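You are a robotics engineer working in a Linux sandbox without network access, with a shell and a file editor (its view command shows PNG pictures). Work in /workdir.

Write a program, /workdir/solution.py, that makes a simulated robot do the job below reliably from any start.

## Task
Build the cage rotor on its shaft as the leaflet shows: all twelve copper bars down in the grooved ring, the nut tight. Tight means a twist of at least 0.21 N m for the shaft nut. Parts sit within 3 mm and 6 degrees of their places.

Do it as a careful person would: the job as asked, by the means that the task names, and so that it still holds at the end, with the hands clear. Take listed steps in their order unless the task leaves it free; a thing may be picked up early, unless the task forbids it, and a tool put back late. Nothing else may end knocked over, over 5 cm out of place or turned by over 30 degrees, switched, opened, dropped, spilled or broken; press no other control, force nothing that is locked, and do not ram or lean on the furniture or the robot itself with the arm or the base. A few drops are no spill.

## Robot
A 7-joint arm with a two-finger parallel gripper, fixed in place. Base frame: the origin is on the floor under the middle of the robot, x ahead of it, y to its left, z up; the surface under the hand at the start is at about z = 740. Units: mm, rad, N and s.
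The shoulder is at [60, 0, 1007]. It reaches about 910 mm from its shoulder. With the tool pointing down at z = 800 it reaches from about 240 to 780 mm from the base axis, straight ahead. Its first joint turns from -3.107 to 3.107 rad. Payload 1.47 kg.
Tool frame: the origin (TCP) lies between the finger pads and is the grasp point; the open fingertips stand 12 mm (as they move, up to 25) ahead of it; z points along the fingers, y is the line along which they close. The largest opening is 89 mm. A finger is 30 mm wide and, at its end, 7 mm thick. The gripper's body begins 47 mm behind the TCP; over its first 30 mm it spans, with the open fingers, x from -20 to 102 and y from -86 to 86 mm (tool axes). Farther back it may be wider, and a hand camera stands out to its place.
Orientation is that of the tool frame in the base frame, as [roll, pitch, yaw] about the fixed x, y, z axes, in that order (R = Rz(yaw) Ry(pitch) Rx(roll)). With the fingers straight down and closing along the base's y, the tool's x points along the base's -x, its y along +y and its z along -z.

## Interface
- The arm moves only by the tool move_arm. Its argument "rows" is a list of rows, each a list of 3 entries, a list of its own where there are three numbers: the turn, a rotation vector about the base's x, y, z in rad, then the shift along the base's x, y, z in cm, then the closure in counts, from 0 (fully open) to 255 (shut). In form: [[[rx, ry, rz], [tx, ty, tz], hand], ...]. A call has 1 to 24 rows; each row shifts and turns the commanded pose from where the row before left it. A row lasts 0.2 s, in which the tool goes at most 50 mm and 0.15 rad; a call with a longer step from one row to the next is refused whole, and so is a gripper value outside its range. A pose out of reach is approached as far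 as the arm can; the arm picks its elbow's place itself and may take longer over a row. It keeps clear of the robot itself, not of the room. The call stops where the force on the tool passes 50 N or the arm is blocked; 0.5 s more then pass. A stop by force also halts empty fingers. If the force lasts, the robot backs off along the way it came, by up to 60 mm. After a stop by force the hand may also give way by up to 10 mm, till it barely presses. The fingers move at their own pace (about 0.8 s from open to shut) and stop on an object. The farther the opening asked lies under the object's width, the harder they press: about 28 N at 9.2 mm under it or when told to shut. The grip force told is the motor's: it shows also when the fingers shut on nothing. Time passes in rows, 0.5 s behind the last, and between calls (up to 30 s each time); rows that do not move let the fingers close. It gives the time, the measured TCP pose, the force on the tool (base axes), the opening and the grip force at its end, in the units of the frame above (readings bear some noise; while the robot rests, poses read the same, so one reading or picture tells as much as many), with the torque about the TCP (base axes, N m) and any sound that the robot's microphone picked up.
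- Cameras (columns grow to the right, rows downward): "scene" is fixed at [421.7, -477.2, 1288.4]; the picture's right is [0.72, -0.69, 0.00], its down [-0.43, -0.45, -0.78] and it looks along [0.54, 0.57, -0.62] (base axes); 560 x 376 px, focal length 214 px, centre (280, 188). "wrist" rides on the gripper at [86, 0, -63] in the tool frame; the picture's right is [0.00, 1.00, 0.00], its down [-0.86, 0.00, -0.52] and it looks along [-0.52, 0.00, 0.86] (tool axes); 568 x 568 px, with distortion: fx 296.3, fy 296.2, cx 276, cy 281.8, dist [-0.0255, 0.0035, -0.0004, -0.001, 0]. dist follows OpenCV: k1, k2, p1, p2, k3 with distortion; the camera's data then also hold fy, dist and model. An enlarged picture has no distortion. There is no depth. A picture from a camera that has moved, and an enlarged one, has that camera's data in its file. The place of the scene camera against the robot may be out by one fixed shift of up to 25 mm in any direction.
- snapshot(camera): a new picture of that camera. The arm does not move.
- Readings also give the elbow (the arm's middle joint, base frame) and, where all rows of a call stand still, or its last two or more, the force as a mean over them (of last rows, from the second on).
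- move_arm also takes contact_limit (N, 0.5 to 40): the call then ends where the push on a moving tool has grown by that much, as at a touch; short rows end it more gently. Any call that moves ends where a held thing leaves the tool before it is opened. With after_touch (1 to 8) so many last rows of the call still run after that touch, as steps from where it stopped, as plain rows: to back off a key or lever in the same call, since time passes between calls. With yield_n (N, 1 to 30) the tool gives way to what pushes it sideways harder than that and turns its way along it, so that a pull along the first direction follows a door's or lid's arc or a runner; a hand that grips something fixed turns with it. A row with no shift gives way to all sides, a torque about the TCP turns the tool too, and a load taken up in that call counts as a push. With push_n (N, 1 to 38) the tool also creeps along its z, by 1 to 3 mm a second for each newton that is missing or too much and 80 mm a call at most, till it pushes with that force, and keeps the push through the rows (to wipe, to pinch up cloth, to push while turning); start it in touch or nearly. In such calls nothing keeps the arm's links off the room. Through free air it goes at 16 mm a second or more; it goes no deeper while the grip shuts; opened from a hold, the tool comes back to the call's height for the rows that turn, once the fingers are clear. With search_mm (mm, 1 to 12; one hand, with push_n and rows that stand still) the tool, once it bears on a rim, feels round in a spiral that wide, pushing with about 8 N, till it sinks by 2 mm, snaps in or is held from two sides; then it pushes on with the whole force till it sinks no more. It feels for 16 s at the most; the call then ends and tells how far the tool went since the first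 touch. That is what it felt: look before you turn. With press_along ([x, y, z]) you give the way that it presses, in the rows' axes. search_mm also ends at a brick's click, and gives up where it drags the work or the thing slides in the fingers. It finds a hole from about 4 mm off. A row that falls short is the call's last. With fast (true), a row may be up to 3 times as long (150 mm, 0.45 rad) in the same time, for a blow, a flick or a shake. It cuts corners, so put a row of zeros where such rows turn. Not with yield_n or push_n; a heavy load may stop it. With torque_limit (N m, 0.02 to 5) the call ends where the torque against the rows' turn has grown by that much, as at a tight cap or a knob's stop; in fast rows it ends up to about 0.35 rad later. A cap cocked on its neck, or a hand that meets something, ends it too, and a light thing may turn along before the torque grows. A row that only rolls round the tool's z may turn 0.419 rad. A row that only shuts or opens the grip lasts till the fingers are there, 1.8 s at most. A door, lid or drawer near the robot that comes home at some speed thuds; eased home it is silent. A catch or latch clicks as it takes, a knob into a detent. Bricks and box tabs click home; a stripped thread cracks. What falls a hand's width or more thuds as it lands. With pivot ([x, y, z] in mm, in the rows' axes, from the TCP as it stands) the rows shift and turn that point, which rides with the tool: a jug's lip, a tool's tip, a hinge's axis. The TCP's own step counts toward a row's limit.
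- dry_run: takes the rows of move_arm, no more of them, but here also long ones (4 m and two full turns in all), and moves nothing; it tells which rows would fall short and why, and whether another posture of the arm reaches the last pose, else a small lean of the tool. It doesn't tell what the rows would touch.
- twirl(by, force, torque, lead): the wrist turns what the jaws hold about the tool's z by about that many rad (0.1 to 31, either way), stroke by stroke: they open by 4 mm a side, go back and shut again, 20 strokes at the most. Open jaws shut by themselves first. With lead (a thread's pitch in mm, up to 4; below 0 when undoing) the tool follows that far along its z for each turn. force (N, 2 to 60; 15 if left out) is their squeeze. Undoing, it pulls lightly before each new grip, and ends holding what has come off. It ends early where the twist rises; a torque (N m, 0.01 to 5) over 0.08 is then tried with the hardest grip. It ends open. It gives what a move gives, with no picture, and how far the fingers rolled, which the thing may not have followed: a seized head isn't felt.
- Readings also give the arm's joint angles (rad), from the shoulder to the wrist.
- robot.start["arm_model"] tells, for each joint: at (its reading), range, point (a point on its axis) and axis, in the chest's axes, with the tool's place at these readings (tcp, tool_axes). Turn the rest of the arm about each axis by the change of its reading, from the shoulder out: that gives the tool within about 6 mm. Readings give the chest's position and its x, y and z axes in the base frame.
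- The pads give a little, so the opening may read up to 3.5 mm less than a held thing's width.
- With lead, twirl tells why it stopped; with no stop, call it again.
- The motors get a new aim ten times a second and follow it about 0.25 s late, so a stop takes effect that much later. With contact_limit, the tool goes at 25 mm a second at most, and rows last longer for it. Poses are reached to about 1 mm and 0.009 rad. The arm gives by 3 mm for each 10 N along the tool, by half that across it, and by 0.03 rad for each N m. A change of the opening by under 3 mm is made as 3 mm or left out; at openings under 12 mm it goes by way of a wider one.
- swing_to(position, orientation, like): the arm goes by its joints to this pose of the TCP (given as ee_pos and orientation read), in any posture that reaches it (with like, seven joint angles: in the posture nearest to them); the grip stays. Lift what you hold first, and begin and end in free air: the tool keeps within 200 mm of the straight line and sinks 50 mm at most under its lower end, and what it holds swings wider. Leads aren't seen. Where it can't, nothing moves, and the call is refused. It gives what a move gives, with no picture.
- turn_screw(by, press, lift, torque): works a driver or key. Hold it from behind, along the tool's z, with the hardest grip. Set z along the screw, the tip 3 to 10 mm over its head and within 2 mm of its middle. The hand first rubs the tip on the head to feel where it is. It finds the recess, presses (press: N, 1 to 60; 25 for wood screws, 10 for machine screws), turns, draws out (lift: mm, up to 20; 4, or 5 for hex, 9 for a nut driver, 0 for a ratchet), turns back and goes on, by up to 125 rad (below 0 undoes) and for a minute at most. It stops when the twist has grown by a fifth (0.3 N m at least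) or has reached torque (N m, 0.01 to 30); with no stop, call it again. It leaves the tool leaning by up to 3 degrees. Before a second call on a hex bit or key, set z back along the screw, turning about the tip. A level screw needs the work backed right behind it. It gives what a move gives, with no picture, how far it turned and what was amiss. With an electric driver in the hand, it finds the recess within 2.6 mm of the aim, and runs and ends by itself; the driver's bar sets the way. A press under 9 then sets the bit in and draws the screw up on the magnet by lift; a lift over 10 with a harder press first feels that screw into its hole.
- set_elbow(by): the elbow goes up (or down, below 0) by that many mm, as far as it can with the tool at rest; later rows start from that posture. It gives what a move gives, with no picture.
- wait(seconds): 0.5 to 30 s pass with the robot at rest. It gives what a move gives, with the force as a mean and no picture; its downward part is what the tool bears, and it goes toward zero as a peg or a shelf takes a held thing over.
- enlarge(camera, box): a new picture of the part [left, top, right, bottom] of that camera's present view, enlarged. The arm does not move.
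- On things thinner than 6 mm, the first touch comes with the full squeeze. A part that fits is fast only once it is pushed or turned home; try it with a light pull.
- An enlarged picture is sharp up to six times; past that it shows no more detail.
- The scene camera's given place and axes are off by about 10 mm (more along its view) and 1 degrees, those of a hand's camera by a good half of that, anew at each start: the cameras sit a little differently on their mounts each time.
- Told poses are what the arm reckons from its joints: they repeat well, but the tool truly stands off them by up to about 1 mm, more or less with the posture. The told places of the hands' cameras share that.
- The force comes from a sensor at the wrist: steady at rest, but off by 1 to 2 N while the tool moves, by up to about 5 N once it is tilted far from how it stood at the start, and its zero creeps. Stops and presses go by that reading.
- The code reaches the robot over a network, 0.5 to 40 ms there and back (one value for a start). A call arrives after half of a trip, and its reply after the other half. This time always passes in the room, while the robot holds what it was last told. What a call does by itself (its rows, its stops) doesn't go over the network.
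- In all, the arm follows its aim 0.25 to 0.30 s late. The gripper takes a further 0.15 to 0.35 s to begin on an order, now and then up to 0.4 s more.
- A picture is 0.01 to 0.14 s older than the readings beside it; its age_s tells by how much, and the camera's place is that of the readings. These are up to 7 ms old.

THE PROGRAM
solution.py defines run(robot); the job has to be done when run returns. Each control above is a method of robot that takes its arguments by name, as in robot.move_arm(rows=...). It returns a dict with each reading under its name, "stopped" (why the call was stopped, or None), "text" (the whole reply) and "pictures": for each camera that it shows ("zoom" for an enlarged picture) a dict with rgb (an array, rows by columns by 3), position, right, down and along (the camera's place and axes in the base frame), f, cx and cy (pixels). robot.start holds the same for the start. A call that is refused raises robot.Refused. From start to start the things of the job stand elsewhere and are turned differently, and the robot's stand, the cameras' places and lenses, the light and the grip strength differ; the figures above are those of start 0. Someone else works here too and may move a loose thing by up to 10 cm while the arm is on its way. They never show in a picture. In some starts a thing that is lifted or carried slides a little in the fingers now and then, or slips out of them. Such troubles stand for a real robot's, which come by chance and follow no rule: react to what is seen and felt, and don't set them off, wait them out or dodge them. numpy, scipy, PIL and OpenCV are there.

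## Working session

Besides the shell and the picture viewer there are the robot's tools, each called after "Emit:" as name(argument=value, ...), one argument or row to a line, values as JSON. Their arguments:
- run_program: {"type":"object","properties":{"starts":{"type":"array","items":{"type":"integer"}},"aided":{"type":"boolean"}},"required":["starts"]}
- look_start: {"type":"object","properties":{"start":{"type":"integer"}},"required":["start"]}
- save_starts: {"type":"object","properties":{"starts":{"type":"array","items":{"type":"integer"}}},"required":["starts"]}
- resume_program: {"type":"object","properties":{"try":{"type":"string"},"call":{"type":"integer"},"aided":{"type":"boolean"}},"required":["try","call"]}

Start 0 reads:
time: 0.0
ee_pos: [383.1, -109.9, 1159.6]
orientation: [-3.141, 0.0, 3.14]
force: [0.0, 0.0, 0.0]
moment: [0.0, 0.0, 0.0]
opening: 88.8
finger_force: 0.0
joint angles: [-1.637, -0.735, 0.759, 1.847, 0.501, 1.84, 2.262]
elbow: [107.2, 166.0, 1250.0]
chest position: [0.0, -0.0, 1007.0]
chest axes: [[1.0, -0.0004, 0.0], [0.0004, 1.0, 0.0], [0.0, 0.0, 1.0]]
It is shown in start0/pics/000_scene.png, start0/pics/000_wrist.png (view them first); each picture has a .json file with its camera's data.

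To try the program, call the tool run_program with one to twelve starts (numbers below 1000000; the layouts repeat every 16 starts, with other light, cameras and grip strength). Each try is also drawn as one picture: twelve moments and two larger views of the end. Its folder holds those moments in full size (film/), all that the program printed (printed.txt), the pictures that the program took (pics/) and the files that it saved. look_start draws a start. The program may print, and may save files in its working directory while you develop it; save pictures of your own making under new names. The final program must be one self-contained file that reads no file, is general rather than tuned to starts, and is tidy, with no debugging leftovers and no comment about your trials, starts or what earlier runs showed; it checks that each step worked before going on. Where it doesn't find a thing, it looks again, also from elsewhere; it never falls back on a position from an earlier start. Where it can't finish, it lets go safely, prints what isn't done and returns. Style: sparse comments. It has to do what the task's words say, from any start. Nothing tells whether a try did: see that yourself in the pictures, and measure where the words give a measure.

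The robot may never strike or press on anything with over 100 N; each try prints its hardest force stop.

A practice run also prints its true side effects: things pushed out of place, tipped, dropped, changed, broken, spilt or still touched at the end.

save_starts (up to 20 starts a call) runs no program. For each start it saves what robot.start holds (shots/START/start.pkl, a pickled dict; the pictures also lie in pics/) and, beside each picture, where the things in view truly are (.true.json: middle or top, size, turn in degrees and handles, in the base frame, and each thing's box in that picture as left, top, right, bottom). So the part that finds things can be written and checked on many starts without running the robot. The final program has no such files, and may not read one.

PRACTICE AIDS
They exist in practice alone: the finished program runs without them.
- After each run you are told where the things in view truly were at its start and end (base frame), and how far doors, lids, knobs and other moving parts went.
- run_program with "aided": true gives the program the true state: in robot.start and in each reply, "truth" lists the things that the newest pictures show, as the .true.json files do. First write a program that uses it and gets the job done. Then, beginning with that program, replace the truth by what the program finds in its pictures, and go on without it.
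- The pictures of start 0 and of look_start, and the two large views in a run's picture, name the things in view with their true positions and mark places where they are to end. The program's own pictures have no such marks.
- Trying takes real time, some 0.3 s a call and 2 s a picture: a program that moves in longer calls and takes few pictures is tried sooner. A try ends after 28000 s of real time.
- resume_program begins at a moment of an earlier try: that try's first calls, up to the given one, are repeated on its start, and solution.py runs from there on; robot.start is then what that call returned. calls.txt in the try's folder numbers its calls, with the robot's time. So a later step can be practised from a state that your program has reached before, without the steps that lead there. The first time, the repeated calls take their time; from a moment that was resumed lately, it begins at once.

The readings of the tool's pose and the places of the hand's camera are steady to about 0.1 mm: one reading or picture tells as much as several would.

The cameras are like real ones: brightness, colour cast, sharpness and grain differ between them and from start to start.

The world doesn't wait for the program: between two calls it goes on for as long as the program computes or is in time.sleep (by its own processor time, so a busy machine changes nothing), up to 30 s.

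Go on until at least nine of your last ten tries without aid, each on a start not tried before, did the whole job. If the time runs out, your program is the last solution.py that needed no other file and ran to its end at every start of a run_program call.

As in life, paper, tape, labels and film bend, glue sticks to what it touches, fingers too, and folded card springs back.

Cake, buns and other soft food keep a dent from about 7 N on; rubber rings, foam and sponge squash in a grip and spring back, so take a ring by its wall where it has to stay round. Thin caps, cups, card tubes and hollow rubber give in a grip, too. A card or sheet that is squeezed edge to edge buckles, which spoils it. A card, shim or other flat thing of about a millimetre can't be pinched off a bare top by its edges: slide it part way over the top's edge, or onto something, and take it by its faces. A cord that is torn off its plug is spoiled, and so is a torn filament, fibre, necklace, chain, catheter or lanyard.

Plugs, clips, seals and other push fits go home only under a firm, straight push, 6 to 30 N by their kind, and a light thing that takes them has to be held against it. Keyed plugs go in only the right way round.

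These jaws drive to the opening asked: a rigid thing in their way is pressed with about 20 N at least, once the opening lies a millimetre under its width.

```bash
cd /workdir; ls -laR . | head -50; cat start0/pics/*.json; nproc; free -g; python3 -c "import cv2, scipy, numpy; print(cv2.__version__, scipy.__version__, numpy.__version__)"
```

```text
.:
total 16
drwxr-xr-x  4 agent agent 4096 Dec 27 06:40 .
drwxr-xr-x 22 root  root  4096 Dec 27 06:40 ..
drwxr-xr-x  2 agent agent 4096 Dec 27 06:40 pics
drwxr-xr-x  3 agent agent 4096 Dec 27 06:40 start0

./pics:
total 8
drwxr-xr-x 2 agent agent 4096 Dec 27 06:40 .
drwxr-xr-x 4 agent agent 4096 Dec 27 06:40 ..

./start0:
total 12
drwxr-xr-x 3 agent agent 4096 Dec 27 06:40 .
drwxr-xr-x 4 agent agent 4096 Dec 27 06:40 ..
drwxr-xr-x 2 agent agent 4096 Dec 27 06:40 pics

./start0/pics:
total 732
drwxr-xr-x 2 agent agent   4096 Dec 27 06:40 .
drwxr-xr-x 3 agent agent   4096 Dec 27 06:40 ..
-rw-r--r-- 1 agent agent    193 Jan  1  1970 000_scene.json
-rw-r--r-- 1 agent agent 337618 Jan  1  1970 000_scene.png
-rw-r--r-- 1 agent agent    272 Jan  1  1970 000_wrist.json
-rw-r--r-- 1 agent agent 390377 Jan  1  1970 000_wrist.png
{"position": [421.7, -477.2, 1288.4], "right": [0.7238, -0.69, 0.0], "down": [-0.428, -0.449, -0.7843], "along": [0.5412, 0.5677, -0.6203], "f": 213.5, "cx": 280.0, "cy": 188.0, "age_s": 0.092}{"position": [297.5, -109.7, 1222.8], "right": [0.0023, 1.0, -0.0], "down": [0.8551, -0.0018, 0.5186], "along": [0.5186, -0.0012, -0.8551], "f": 296.3, "cx": 276.0, "cy": 281.8, "fy": 296.2, "dist": [-0.0255, 0.0035, -0.0004, -0.001, 0], "model": "radial", "age_s": 0.046}2
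               total        used        free      shared  buff/cache   available
Mem:               3           0           3           0           0           3
Swap:              0           0           0
4.12.0 1.16.1 2.3.5
```

View /workdir/start0/pics/000_scene.png

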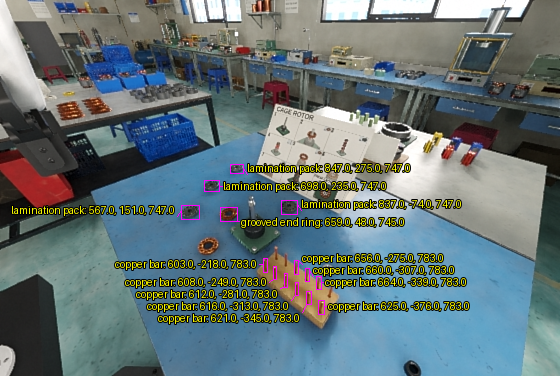

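View /workdir/start0/pics/000_wrist.png

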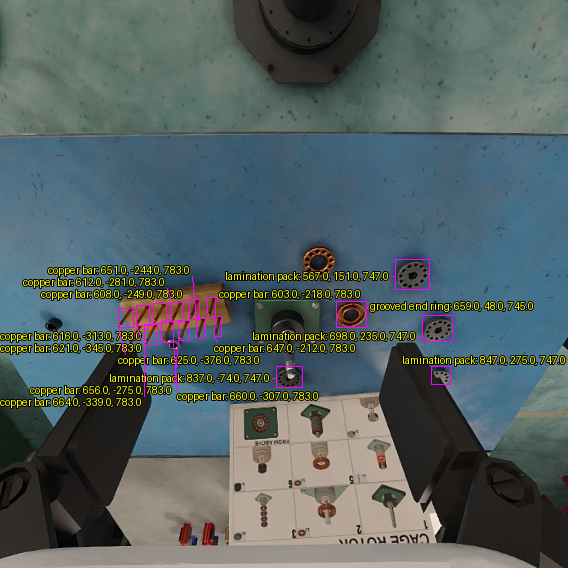

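Emit:
save_starts(
  starts=[0,1,2,3,4,5,6,7,8,9,10,11,12,13,14,15],
)

```text
shots/0: start.pkl, pics/000_scene.true.json, pics/000_wrist.true.json
shots/1: start.pkl, pics/000_scene.true.json, pics/000_wrist.true.json
shots/2: start.pkl, pics/000_scene.true.json, pics/000_wrist.true.json
shots/3: start.pkl, pics/000_scene.true.json, pics/000_wrist.true.json
shots/4: start.pkl, pics/000_scene.true.json, pics/000_wrist.true.json
shots/5: start.pkl, pics/000_scene.true.json, pics/000_wrist.true.json
shots/6: start.pkl, pics/000_scene.true.json, pics/000_wrist.true.json
shots/7: start.pkl, pics/000_scene.true.json, pics/000_wrist.true.json
shots/8: start.pkl, pics/000_scene.true.json, pics/000_wrist.true.json
shots/9: start.pkl, pics/000_scene.true.json, pics/000_wrist.true.json
shots/10: start.pkl, pics/000_scene.true.json, pics/000_wrist.true.json
shots/11: start.pkl, pics/000_scene.true.json, pics/000_wrist.true.json
shots/12: start.pkl, pics/000_scene.true.json, pics/000_wrist.true.json
shots/13: start.pkl, pics/000_scene.true.json, pics/000_wrist.true.json
shots/14: start.pkl, pics/000_scene.true.json, pics/000_wrist.true.json
shots/15: start.pkl, pics/000_scene.true.json, pics/000_wrist.true.json
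```

```bash
cd /workdir; ls -la shots/0 shots/0/pics; cat shots/0/pics/000_wrist.true.json; echo; python3 -c "
import pickle
s=pickle.load(open('shots/0/start.pkl','rb'))
for k,v in s.items():
    if k=='pictures':
        for c,p in v.items(): print(c,{a:(b if a!='rgb' else b.shape) for a,b in p.items()})
    else: print(k,v)
"
```

```text
shots/0:
total 1580
drwxr-xr-x  3 agent agent    4096 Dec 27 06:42 .
drwxr-xr-x 18 agent agent    4096 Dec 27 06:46 ..
drwxr-xr-x  2 agent agent    4096 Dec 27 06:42 pics
-rw-r--r--  1 agent agent 1602333 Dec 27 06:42 start.pkl

shots/0/pics:
total 724
drwxr-xr-x 2 agent agent   4096 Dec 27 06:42 .
drwxr-xr-x 3 agent agent   4096 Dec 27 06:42 ..
-rw-r--r-- 1 agent agent    193 Jan  1  1970 000_scene.json
-rw-r--r-- 1 agent agent 325623 Jan  1  1970 000_scene.png
-rw-r--r-- 1 agent agent   2689 Jan  1  1970 000_scene.true.json
-rw-r--r-- 1 agent agent    272 Jan  1  1970 000_wrist.json
-rw-r--r-- 1 agent agent 385718 Jan  1  1970 000_wrist.png
-rw-r--r-- 1 agent agent   2747 Jan  1  1970 000_wrist.true.json
{"time_s": 0.0, "things": [{"name": "grooved end ring", "centre": [659.0, 48.0, 745.0], "size": [58.0, 58.0, 10.0], "yaw": -156.0, "tilt": 0, "foot_top_z": [740.0, 750.0], "box": [336, 301, 366, 327]}, {"name": "lamination pack", "centre": [847.0, 275.0, 747.0], "size": [58.0, 58.0, 14.0], "yaw": -41.0, "tilt": 0, "foot_top_z": [740.0, 754.0], "box": [431, 366, 450, 384]}, {"name": "lamination pack", "centre": [567.0, 151.0, 747.0], "size": [58.0, 58.0, 14.0], "yaw": -30.0, "tilt": 0, "foot_top_z": [740.0, 754.0], "box": [395, 259, 429, 289]}, {"name": "lamination pack", "centre": [698.0, 235.0, 747.0], "size": [58.0, 58.0, 14.0], "yaw": -113.0, "tilt": 0, "foot_top_z": [740.0, 754.0], "box": [422, 315, 452, 341]}, {"name": "lamination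 pack", "centre": [837.0, -74.0, 747.0], "size": [58.0, 58.0, 14.0], "yaw": 176.0, "tilt": 0, "foot_top_z": [740.0, 754.0], "box": [276, 366, 302, 387]}, {"name": "copper bar", "centre": [603.0, -218.0, 783.0], "size": [6.0, 6.0, 74.0], "yaw": -82.0, "tilt": 0, "foot_top_z": [746.0, 820.0], "box": [207, 297, 215, 316]}, {"name": "copper bar", "centre": [608.0, -249.0, 783.0], "size": [6.0, 6.0, 74.0], "yaw": -82.0, "tilt": 0, "foot_top_z": [746.0, 820.0], "box": [189, 299, 199, 319]}, {"name": "copper bar", "centre": [612.0, -281.0, 783.0], "size": [6.0, 6.0, 74.0], "yaw": -82.0, "tilt": 0, "foot_top_z": [746.0, 820.0], "box": [171, 302, 182, 321]}, {"name": "copper bar", "centre": [616.0, -313.0, 783.0], "size": [6.0, 6.0, 74.0], "yaw": -82.0, "tilt": 0, "foot_top_z": [746.0, 820.0], "box": [153, 303, 166, 323]}, {"name": "copper bar", "centre": [621.0, -345.0, 783.0], "size": [6.0, 6.0, 74.0], "yaw": -82.0, "tilt": 0, "foot_top_z": [746.0, 820.0], "box": [136, 305, 149, 325]}, {"name": "copper bar", "centre": [625.0, -376.0, 783.0], "size": [6.0, 6.0, 74.0], "yaw": -82.0, "tilt": 0, "foot_top_z": [746.0, 820.0], "box": [118, 308, 133, 327]}, {"name": "copper bar", "centre": [647.0, -212.0, 783.0], "size": [6.0, 6.0, 74.0], "yaw": -82.0, "tilt": 0, "foot_top_z": [746.0, 820.0], "box": [214, 316, 221, 336]}, {"name": "copper bar", "centre": [651.0, -244.0, 783.0], "size": [6.0, 6.0, 74.0], "yaw": -82.0, "tilt": 0, "foot_top_z": [746.0, 820.0], "box": [196, 318, 205, 338]}, {"name": "copper bar", "centre": [656.0, -275.0, 783.0], "size": [6.0, 6.0, 74.0], "yaw": -82.0, "tilt": 0, "foot_top_z": [746.0, 820.0], "box": [178, 320, 189, 340]}, {"name": "copper bar", "centre": [660.0, -307.0, 783.0], "size": [6.0, 6.0, 74.0], "yaw": -82.0, "tilt": 0, "foot_top_z": [746.0, 820.0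], "box": [161, 321, 173, 342]}, {"name": "copper bar", "centre": [664.0, -339.0, 783.0], "size": [6.0, 6.0, 74.0], "yaw": -82.0, "tilt": 0, "foot_top_z": [746.0, 820.0], "box": [144, 324, 157, 344]}]}
stopped None
text time: 0.0
ee_pos: [383.1, -109.9, 1159.6]
orientation: [-3.141, 0.0, 3.14]
force: [0.0, 0.0, 0.0]
moment: [0.0, 0.0, 0.0]
opening: 88.8
finger_force: 0.0
joint angles: [-1.637, -0.735, 0.759, 1.847, 0.501, 1.84, 2.262]
elbow: [107.2, 166.0, 1250.0]
chest position: [0.0, -0.0, 1007.0]
chest axes: [[1.0, -0.0004, 0.0], [0.0004, 1.0, 0.0], [0.0, 0.0, 1.0]]
time 0.0
ee_pos [383.1, -109.9, 1159.6]
orientation [-3.141, 0.0, 3.14]
force [0.0, 0.0, 0.0]
moment [0.0, 0.0, 0.0]
opening 88.8
finger_force 0.0
joint angles [-1.637, -0.735, 0.759, 1.847, 0.501, 1.84, 2.262]
elbow [107.2, 166.0, 1250.0]
chest position [0.0, -0.0, 1007.0]
chest axes [[1.0, -0.0004, 0.0], [0.0004, 1.0, 0.0], [0.0, 0.0, 1.0]]
scene {'position': array([ 421.7, -477.2, 1288.4]), 'right': array([ 0.7238, -0.69  ,  0.    ]), 'down': array([-0.428 , -0.449 , -0.7843]), 'along': array([ 0.5412,  0.5677, -0.6203]), 'f': 213.5, 'cx': 280.0, 'cy': 188.0, 'age_s': 0.092, 'rgb': (376, 560, 3)}
wrist {'position': array([ 297.5, -109.7, 1222.8]), 'right': array([ 0.0023,  1.    , -0.    ]), 'down': array([ 0.8551, -0.0018,  0.5186]), 'along': array([ 0.5186, -0.0012, -0.8551]), 'f': 296.3, 'cx': 276.0, 'cy': 281.8, 'fy': 296.2, 'dist': array([-0.0255,  0.0035, -0.0004, -0.001 ,  0.    ]), 'model': 'radial', 'age_s': 0.046, 'rgb': (568, 568, 3)}
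arm_model {'at': [-1.63782, -0.73566, 0.75992, 1.84708, 0.50021, 1.83993, 2.26247], 'range': [[-3.05433, 3.05433], [-2.02458, 2.05949], [-3.05433, 3.05433], [-0.05236, 3.15905], [-3.05433, 3.05433], [-1.65806, 3.10669], [-3.05433, 3.05433]], 'point': [[60.0, 0.0, 0.0], [60.0, 0.0, 0.0], [73.2, 196.2, 217.2], [107.4, 165.6, 242.8], [334.9, -51.3, 399.4], [334.9, -51.3, 399.4], [383.3, -109.8, 302.4]], 'axis': [[0.0, 0.0, 1.0], [0.9978, -0.067, 0.0], [0.0449, 0.6695, 0.7414], [0.7575, 0.461, -0.4622], [0.6143, -0.7429, 0.2658], [0.7706, 0.6373, 0.0002], [0.0001, 0.0003, -1.0]], 'slides': [False, False, False, False, False, False, False], 'tcp': [383.3, -109.8, 152.6], 'tool_axes': [[-1.0, 0.0008, -0.0001], [0.0008, 1.0, 0.0003], [0.0001, 0.0003, -1.0]]}
```

```bash
cd /workdir; cat > solution.py <<'E'
import numpy as np
def run(robot):
    for box in ([225,390,425,560],[225,390,325,490],[310,390,410,490],[225,460,325,560],[325,460,425,560],[250,280,350,380],[290,230,390,330],[380,250,470,350],[110,250,240,380],[25,295,85,355]):
        r=robot.enlarge(camera='wrist',box=box)
        print({k:(v if k!='rgb' else v.shape) for k,v in r['pictures']['zoom'].items()})
    print(r['text'], r.keys())
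    r=robot.enlarge(camera='scene',box=[255,100,385,205])
    r=robot.enlarge(camera='scene',box=[200,180,290,270])
    print(r.get('truth'))
E
python3 - <<'E'
import pickle, numpy as np, cv2
ims=[];ims2=[]
for i in range(16):
    s=pickle.load(open(f'/workdir/shots/{i}/start.pkl','rb'))
    ims.append(s['pictures']['wrist']['rgb']); ims2.append(s['pictures']['scene']['rgb'])
    p=s['pictures']['wrist']
    print(i,s['ee_pos'],s['orientation'],s['joint angles'],s['chest position'],p['position'],p['f'],p['cx'],p['cy'],p['dist'],p['rgb'].shape, s['pictures']['scene']['position'],s['pictures']['scene']['f'],s['pictures']['scene']['rgb'].shape)
import os; os.makedirs('/workdir/v',exist_ok=True)
for k in range(2):
    cv2.imwrite(f'/workdir/v/w{k}.png',np.vstack([np.hstack([cv2.resize(x,(480,480)) for x in ims[8*k+4*j:8*k+4*j+4]]) for j in range(2)])[...,::-1])
cv2.imwrite(f'/workdir/v/s.png',np.vstack([np.hstack([cv2.resize(x,(480,322)) for x in ims2[4*j:4*j+4]]) for j in range(4)])[...,::-1])
E
```

```text
0 [383.1, -109.9, 1159.6] [-3.141, 0.0, 3.14] [-1.637, -0.735, 0.759, 1.847, 0.501, 1.84, 2.262] [0.0, -0.0, 1007.0] [ 297.5 -109.7 1222.8] 296.3 276.0 281.8 [-0.0255  0.0035 -0.0004 -0.001   0.    ] (568, 568, 3) [ 421.7 -477.2 1288.4] 213.5 (376, 560, 3)
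1 [337.1, 149.5, 1127.4] [3.142, 0.0, -3.142] [1.103, -0.592, -0.403, 2.059, -0.222, 1.634, -2.393] [-0.1, -0.0, 1007.1] [ 250.5  149.5 1190.6] 296.3 276.0 281.8 [-0.0255  0.0035 -0.0004 -0.001   0.    ] (568, 568, 3) [ 392.8  620.4 1447.2] 282.6 (376, 560, 3)
2 [460.4, -52.4, 1177.0] [-3.142, 0.002, 3.141] [1.761, -0.927, -0.92, 1.553, -0.822, 2.087, -2.536] [0.1, -0.1, 1006.9] [ 374.3  -52.4 1239.2] 296.3 276.0 281.8 [-0.0255  0.0035 -0.0004 -0.001   0.    ] (568, 568, 3) [ 247.3 -631.1 1450.8] 270.9 (376, 560, 3)
3 [391.5, 12.5, 1173.6] [3.14, 0.0, 3.14] [1.496, -0.833, -0.75, 1.803, -0.572, 1.951, -2.442] [0.1, 0.1, 1007.0] [ 305.    12.5 1237.3] 296.3 276.0 281.8 [-0.0255  0.0035 -0.0004 -0.001   0.    ] (568, 568, 3) [ 252.1 -493.6 1450. ] 187.7 (376, 560, 3)
4 [386.9, -136.1, 1119.7] [3.141, 0.0, 3.14] [-1.667, -0.735, 0.805, 1.96, 0.511, 1.721, 2.215] [0.1, 0.1, 1007.1] [ 300.6 -136.  1183. ] 296.3 276.0 281.8 [-0.0255  0.0035 -0.0004 -0.001   0.    ] (568, 568, 3) [ 390.8 -486.2 1436.7] 235.7 (376, 560, 3)
5 [225.5, -337.7, 1175.0] [-3.142, 0.0, -3.141] [-1.114, -0.281, 0.0, 1.73, 0.0, 1.693, 2.026] [-0.1, -0.1, 1007.0] [ 139.8 -337.5 1238.2] 296.3 276.0 281.8 [-0.0255  0.0035 -0.0004 -0.001   0.    ] (568, 568, 3) [  78.1 -628.6 1294.2] 214.6 (376, 560, 3)
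6 [379.2, 98.1, 1129.5] [3.14, 0.002, 3.14] [1.239, -0.627, -0.618, 1.998, -0.349, 1.669, -2.459] [-0.1, 0.1, 1007.1] [ 292.7   98.2 1192.5] 296.3 276.0 281.8 [-0.0255  0.0035 -0.0004 -0.001   0.    ] (568, 568, 3) [  78.8  483.7 1290.6] 264.8 (376, 560, 3)
7 [268.9, -375.4, 1080.5] [-3.142, 0.0, -3.141] [-1.068, -0.168, 0.005, 1.895, 0.002, 1.412, 2.079] [0.0, 0.2, 1006.9] [ 182.4 -375.1 1143.8] 296.3 276.0 281.8 [-0.0255  0.0035 -0.0004 -0.001   0.    ] (568, 568, 3) [ 232.5  470.6 1449. ] 220.4 (376, 560, 3)
8 [178.7, -384.5, 1079.0] [3.142, -0.002, 3.14] [-1.239, -0.258, -0.026, 1.988, -0.007, 1.412, 1.88] [-0.0, 0.1, 1007.0] [  92.4 -384.3 1142.4] 296.3 276.0 281.8 [-0.0255  0.0035 -0.0004 -0.001   0.    ] (568, 568, 3) [ 392.4 -484.  1437.2] 232.5 (376, 560, 3)
9 [321.1, -295.2, 1137.4] [3.14, 0.0, -3.141] [-0.581, -0.264, -0.218, 1.817, -0.056, 1.581, 2.349] [0.0, 0.0, 1007.1] [ 235.5 -295.1 1200.9] 296.3 276.0 281.8 [-0.0255  0.0035 -0.0004 -0.001   0.    ] (568, 568, 3) [  74.1 -480.4 1287.9] 228.5 (376, 560, 3)
10 [342.9, -275.4, 1081.0] [3.141, 0.002, 3.14] [-0.775, -0.284, 0.003, 2.007, 0.002, 1.417, 2.37] [-0.0, 0.0, 1007.1] [ 256.4 -275.5 1144.2] 296.3 276.0 281.8 [-0.0255  0.0035 -0.0004 -0.001   0.    ] (568, 568, 3) [ 425.6  478.2 1291.3] 187.7 (376, 560, 3)
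11 [428.1, -175.1, 1177.5] [-3.141, 0.0, -3.142] [-0.805, -0.183, 0.309, 1.62, 0.056, 1.696, 2.648] [0.1, 0.1, 1007.1] [ 342.1 -174.6 1240.8] 296.3 276.0 281.8 [-0.0255  0.0035 -0.0004 -0.001   0.    ] (568, 568, 3) [ 245.6  476.  1293.8] 253.0 (376, 560, 3)
12 [271.4, -342.0, 1157.7] [3.136, 0.002, 3.14] [-1.019, -0.211, 0.0, 1.714, 0.003, 1.641, 2.124] [0.0, -0.1, 1007.0] [ 185.5 -341.9 1221. ] 296.3 276.0 281.8 [-0.0255  0.0035 -0.0004 -0.001   0.    ] (568, 568, 3) [ 390.6 -488.7 1435.9] 241.2 (376, 560, 3)
13 [381.6, 210.0, 1077.4] [3.14, 0.0, 3.14] [1.019, -0.349, -0.365, 2.049, -0.122, 1.419, -2.447] [-0.1, 0.0, 1007.0] [ 295.1  210.  1140.7] 296.3 276.0 281.8 [-0.0255  0.0035 -0.0004 -0.001   0.    ] (568, 568, 3) [ 246.7 -480.4 1290.7] 283.8 (376, 560, 3)
14 [359.6, -203.1, 1171.6] [3.14, 0.0, 3.14] [-0.588, -0.328, -0.005, 1.78, -0.002, 1.691, 2.548] [0.0, -0.0, 1007.0] [ 273.7 -203.4 1235.3] 296.3 276.0 281.8 [-0.0255  0.0035 -0.0004 -0.001   0.    ] (568, 568, 3) [ 419.1 -477.2 1286.3] 187.7 (376, 560, 3)
15 [180.0, -408.3, 1141.6] [-3.142, 0.001, 3.14] [-1.278, -0.148, -0.007, 1.7, 0.0, 1.59, 1.859] [-0.2, -0.0, 1007.1] [  93.9 -408.2 1204.9] 296.3 276.0 281.8 [-0.0255  0.0035 -0.0004 -0.001   0.    ] (568, 568, 3) [ 406.6 -621.4 1445.8] 214.2 (376, 560, 3)
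```

Emit:
run_program(
  starts=[0],
  aided=true,
)

```text
start 0: the program ran to its end; ended at 0 s after 12 calls; force stops 0; side effects: none; picture: runs/002_start0/film.png
truly, at the start (base frame, mm): grooved end ring middle [659.0, 48.0, 745.0], turned -156.0 degrees; lamination pack middle [847.0, 275.0, 747.0], turned -41.0 degrees; lamination pack middle [567.0, 151.0, 747.0], turned -30.0 degrees; lamination pack middle [698.0, 235.0, 747.0], turned -113.0 degrees; lamination pack middle [837.0, -74.0, 747.0], turned 176.0 degrees; copper bar middle [603.0, -218.0, 783.0], turned -82.0 degrees; copper bar middle [608.0, -249.0, 783.0], turned -82.0 degrees; copper bar middle [612.0, -281.0, 783.0], turned -82.0 degrees; copper bar middle [616.0, -313.0, 783.0], turned -82.0 degrees; copper bar middle [621.0, -345.0, 783.0], turned -82.0 degrees; copper bar middle [625.0, -376.0, 783.0], turned -82.0 degrees; copper bar middle [647.0, -212.0, 783.0], turned -82.0 degrees; copper bar middle [651.0, -244.0, 783.0], turned -82.0 degrees; copper bar middle [656.0, -275.0, 783.0], turned -82.0 degrees; copper bar middle [660.0, -307.0, 783.0], turned -82.0 degrees; copper bar middle [664.0, -339.0, 783.0], turned -82.0 degrees
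truly, at the end (base frame, mm): grooved end ring middle [659.0, 48.0, 745.0], turned -156.0 degrees; lamination pack middle [847.0, 275.0, 747.0], turned -41.0 degrees; lamination pack middle [567.0, 151.0, 747.0], turned -30.0 degrees; lamination pack middle [698.0, 235.0, 747.0], turned -113.0 degrees; lamination pack middle [837.0, -74.0, 747.0], turned 176.0 degrees; copper bar middle [603.0, -218.0, 783.0], turned -82.0 degrees; copper bar middle [608.0, -249.0, 783.0], turned -82.0 degrees; copper bar middle [612.0, -281.0, 783.0], turned -82.0 degrees; copper bar middle [616.0, -313.0, 783.0], turned -82.0 degrees; copper bar middle [621.0, -345.0, 783.0], turned -82.0 degrees; copper bar middle [625.0, -376.0, 783.0], turned -82.0 degrees; copper bar middle [647.0, -212.0, 783.0], turned -82.0 degrees; copper bar middle [651.0, -244.0, 783.0], turned -82.0 degrees; copper bar middle [656.0, -275.0, 783.0], turned -82.0 degrees; copper bar middle [660.0, -307.0, 783.0], turned -82.0 degrees; copper bar middle [664.0, -339.0, 783.0], turned -82.0 degrees
0013, -0.8552]), 'f': 2694.6, 'cx': 2319.1, 'cy': -116.2, 'age_s': 0.052, 'rgb': (568, 568, 3)}
9.09 times; it has an f, cx and cy of its own dict_keys(['stopped', 'text', '9.09 times; it has an f, cx and cy of its own', 'truth', 'pictures'])
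[{'name': 'grooved end ring', 'centre': [659.0, 48.0, 745.0], 'size': [58.0, 58.0, 10.0], 'yaw': -156.0, 'tilt': 0, 'foot_top_z': [740.0, 750.0]}, {'name': 'lamination pack', 'centre': [847.0, 275.0, 747.0], 'size': [58.0, 58.0, 14.0], 'yaw': -41.0, 'tilt': 0, 'foot_top_z': [740.0, 754.0]}, {'name': 'lamination pack', 'centre': [567.0, 151.0, 747.0], 'size': [58.0, 58.0, 14.0], 'yaw': -30.0, 'tilt': 0, 'foot_top_z': [740.0, 754.0]}, {'name': 'lamination pack', 'centre': [698.0, 235.0, 747.0], 'size': [58.0, 58.0, 14.0], 'yaw': -113.0, 'tilt': 0, 'foot_top_z': [740.0, 754.0]}, {'name': 'lamination pack', 'centre': [837.0, -74.0, 747.0], 'size': [58.0, 58.0, 14.0], 'yaw': 176.0, 'tilt': 0, 'foot_top_z': [740.0, 754.0]}, {'name': 'copper bar', 'centre': [603.0, -218.0, 783.0], 'size': [6.0, 6.0, 74.0], 'yaw': -82.0, 'tilt': 0, 'foot_top_z': [746.0, 820.0]}, {'name': 'copper bar', 'centre': [608.0, -249.0, 783.0], 'size': [6.0, 6.0, 74.0], 'yaw': -82.0, 'tilt': 0, 'foot_top_z': [746.0, 820.0]}, {'name': 'copper bar', 'centre': [612.0, -281.0, 783.0], 'size': [6.0, 6.0, 74.0], 'yaw': -82.0, 'tilt': 0, 'foot_top_z': [746.0, 820.0]}, {'name': 'copper bar', 'centre': [616.0, -313.0, 783.0], 'size': [6.0, 6.0, 74.0], 'yaw': -82.0, 'tilt': 0, 'foot_top_z': [746.0, 820.0]}, {'name': 'copper bar', 'centre': [621.0, -345.0, 783.0], 'size': [6.0, 6.0, 74.0], 'yaw': -82.0, 'tilt': 0, 'foot_top_z': [746.0, 820.0]}, {'name': 'copper bar', 'centre': [625.0, -376.0, 783.0], 'size': [6.0, 6.0, 74.0], 'yaw': -82.0, 'tilt': 0, 'foot_top_z': [746.0, 820.0]}, {'name': 'copper bar', 'centre': [647.0, -212.0, 783.0], 'size': [6.0, 6.0, 74.0], 'yaw': -82.0, 'tilt': 0, 'foot_top_z': [746.0, 820.0]}, {'name': 'copper bar', 'centre': [651.0, -244.0, 783.0], 'size': [6.0, 6.0, 74.0], 'yaw': -82.0, 'tilt':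 0, 'foot_top_z': [746.0, 820.0]}, {'name': 'copper bar', 'centre': [656.0, -275.0, 783.0], 'size': [6.0, 6.0, 74.0], 'yaw': -82.0, 'tilt': 0, 'foot_top_z': [746.0, 820.0]}, {'name': 'copper bar', 'centre': [660.0, -307.0, 783.0], 'size': [6.0, 6.0, 74.0], 'yaw': -82.0, 'tilt': 0, 'foot_top_z': [746.0, 820.0]}, {'name': 'copper bar', 'centre': [664.0, -339.0, 783.0], 'size': [6.0, 6.0, 74.0], 'yaw': -82.0, 'tilt': 0, 'foot_top_z': [746.0, 820.0]}]
```

```bash
cd /workdir; ls -R runs/002_start0; cat runs/002_start0/calls.txt
```

```text
runs/002_start0:
calls.txt
film
film.png
pics
printed.txt
solution.py

runs/002_start0/film:
00_0s.png
01_0s.png
02_0s.png
03_0s.png
04_0s.png
05_0s.png
06_0s.png
07_0s.png
08_0s.png
09_0s.png
10_0s.png
11_0s.png

runs/002_start0/pics:
000_scene.json
000_scene.png
000_wrist.json
000_wrist.png
001_zoom.json
001_zoom.png
002_zoom.json
002_zoom.png
003_zoom.json
003_zoom.png
004_zoom.json
004_zoom.png
005_zoom.json
005_zoom.png
006_zoom.json
006_zoom.png
007_zoom.json
007_zoom.png
008_zoom.json
008_zoom.png
009_zoom.json
009_zoom.png
010_zoom.json
010_zoom.png
011_zoom.json
011_zoom.png
012_zoom.json
012_zoom.png
1 0.0 s enlarge
2 0.1 s enlarge
3 0.1 s enlarge
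4 0.1 s enlarge
5 0.1 s enlarge
6 0.2 s enlarge
7 0.2 s enlarge
8 0.2 s enlarge
9 0.2 s enlarge
10 0.2 s enlarge
11 0.3 s enlarge
12 0.3 s enlarge
```

View /workdir/v/w0.png

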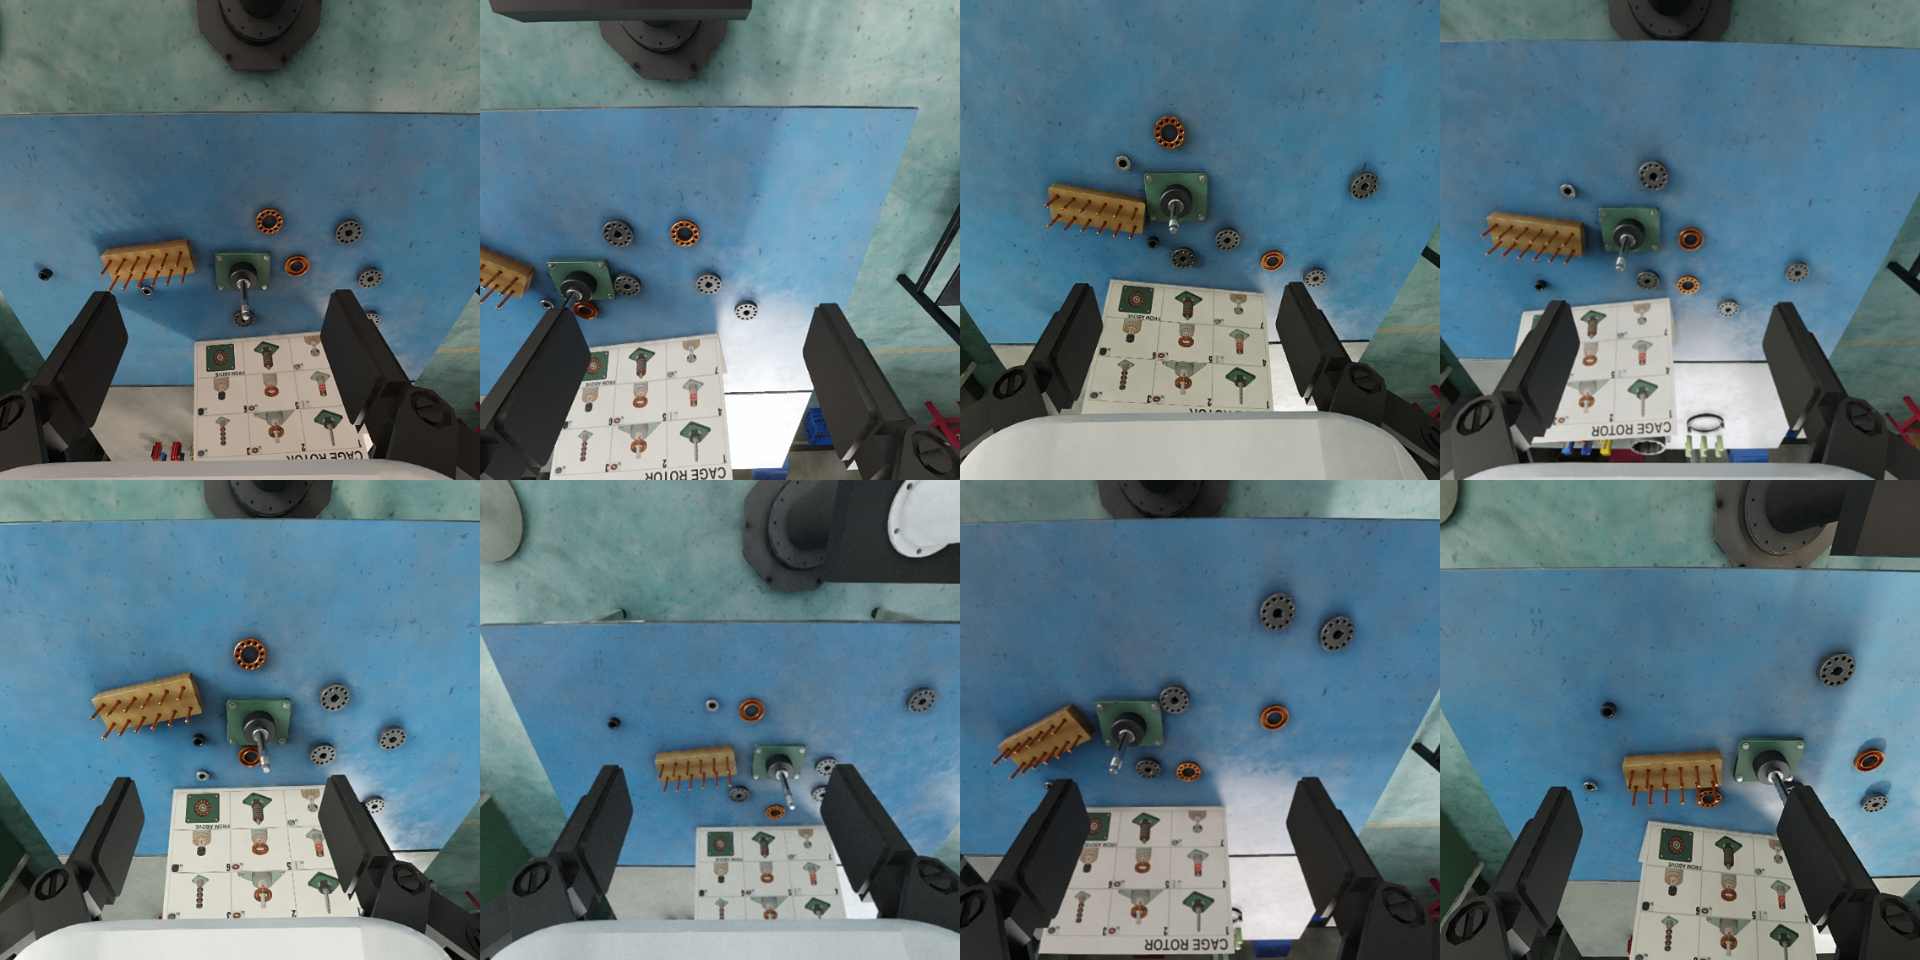

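View /workdir/v/w1.png

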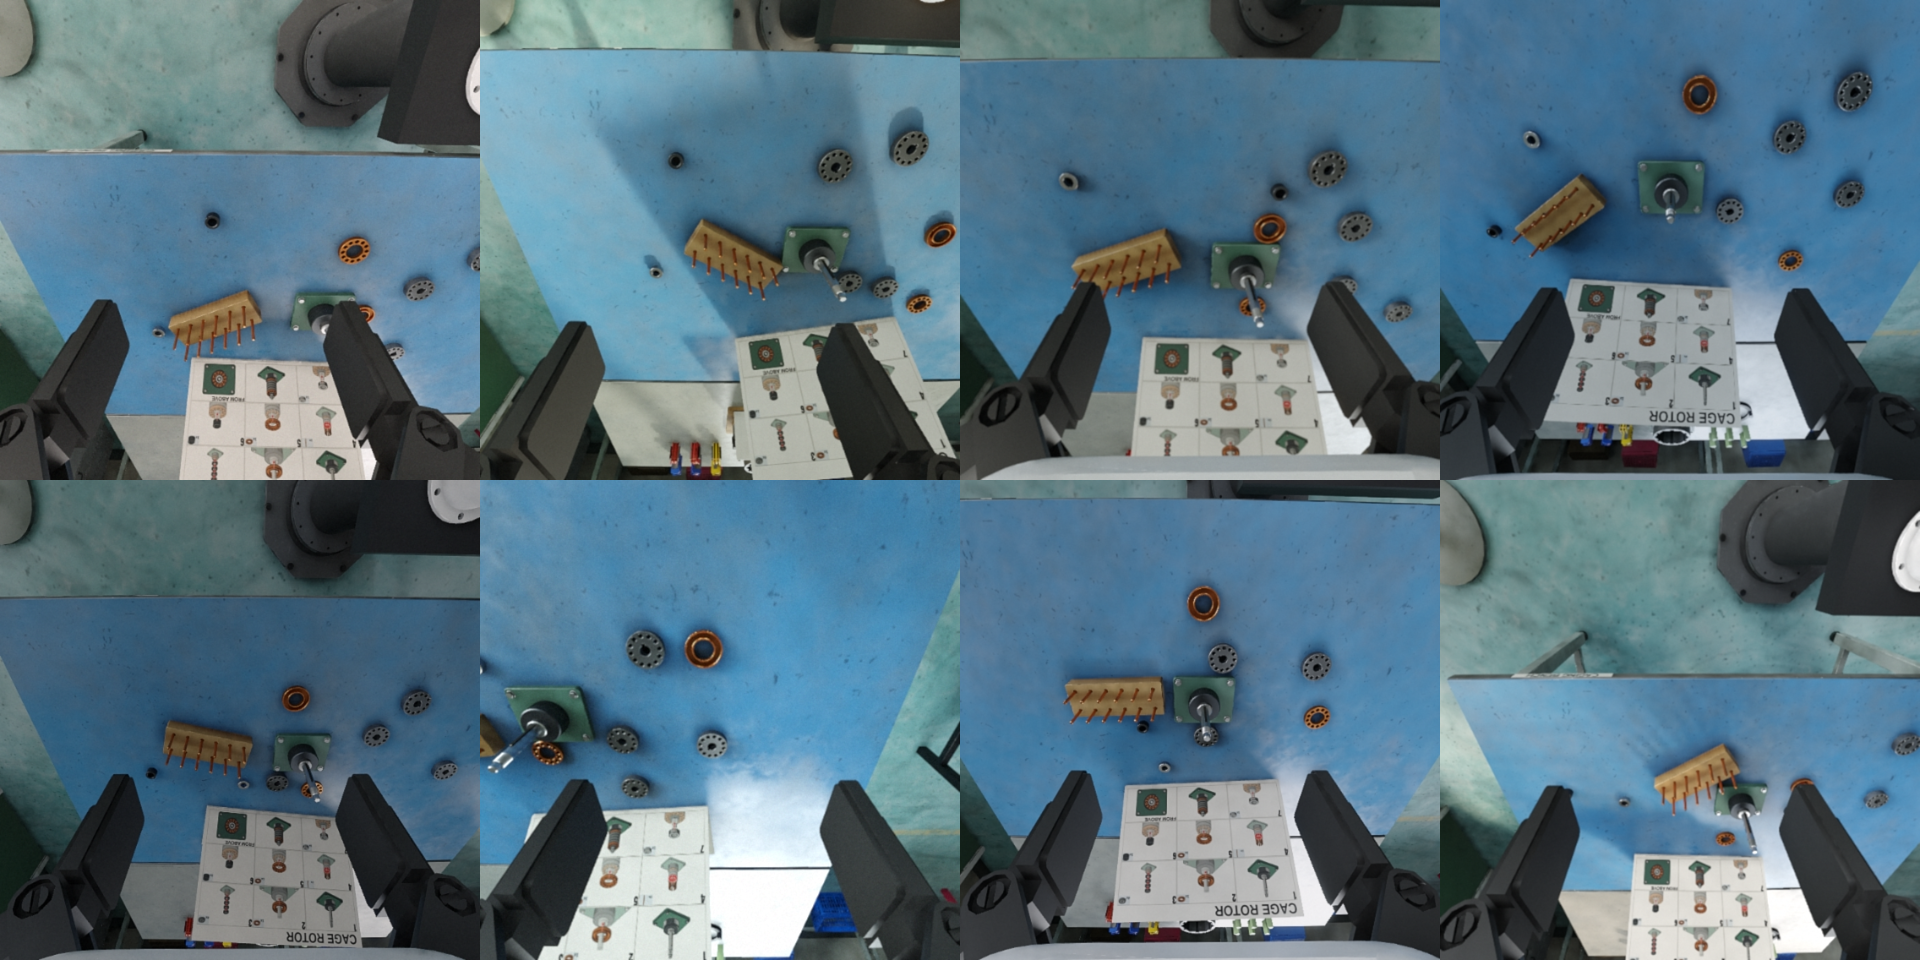

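View /workdir/v/s.png

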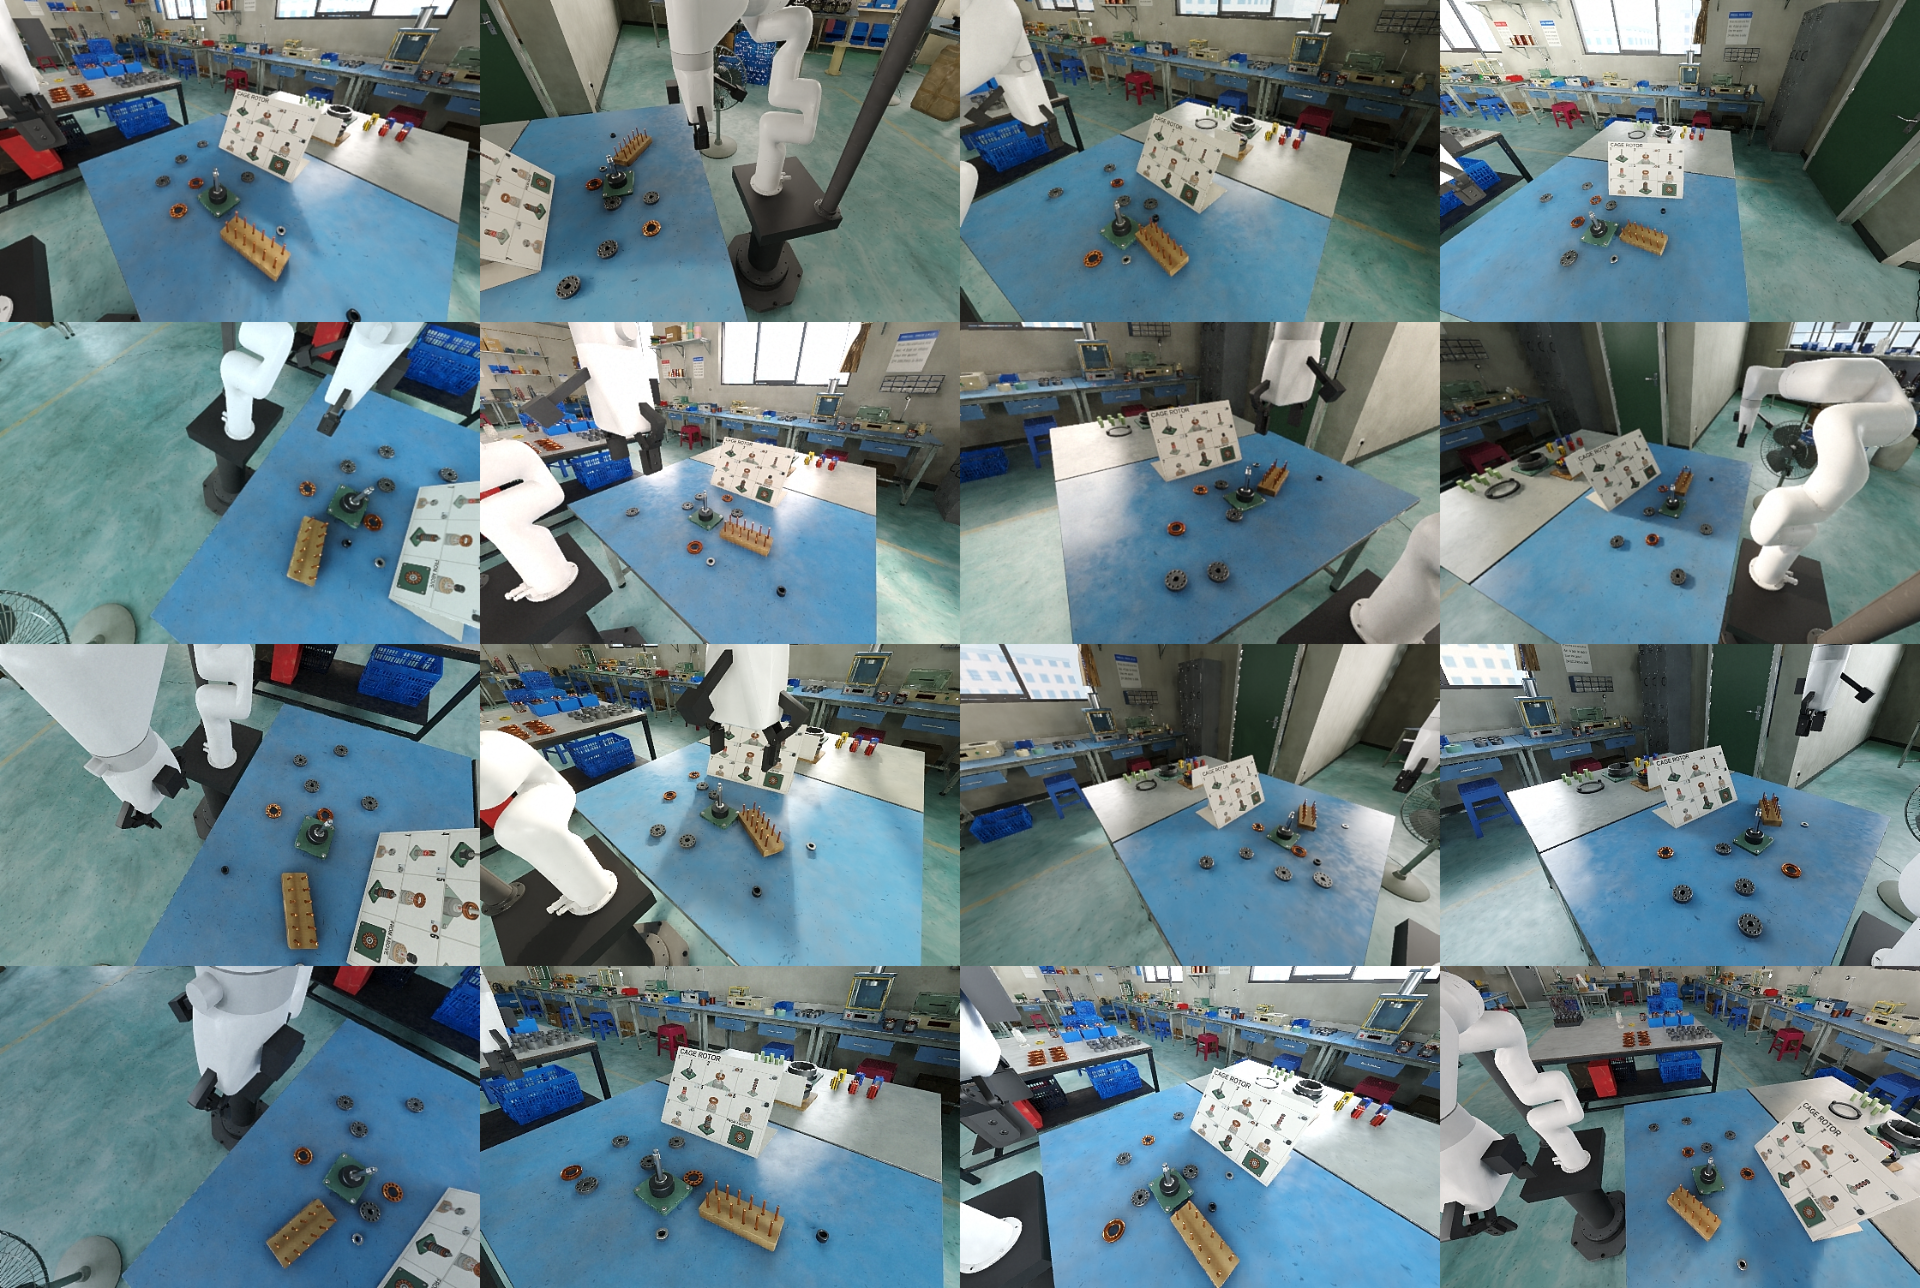

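```bash
cd /workdir; python3 - <<'E'
import cv2, numpy as np
p='runs/002_start0/pics/'
im=[cv2.imread(p+f'{i:03d}_zoom.png') for i in range(1,13)]
print([x.shape for x in im])
r=[cv2.resize(cv2.rotate(x,cv2.ROTATE_180),(640,640),interpolation=cv2.INTER_CUBIC) for x in im[1:5]]
cv2.imwrite('v/a.png',np.vstack([np.hstack([r[3],r[2]]),np.hstack([r[1],r[0]])]))
cv2.imwrite('v/b.png',np.vstack([np.hstack([cv2.resize(x,(568,568)) for x in im[5:8]]),np.hstack([cv2.resize(x,(568,568)) for x in [im[8],im[9],im[11]]])]))
E
```

```text
[(568, 568, 3), (568, 568, 3), (568, 568, 3), (568, 568, 3), (568, 568, 3), (568, 568, 3), (568, 568, 3), (568, 568, 3), (568, 568, 3), (568, 568, 3), (376, 560, 3), (376, 560, 3)]
```

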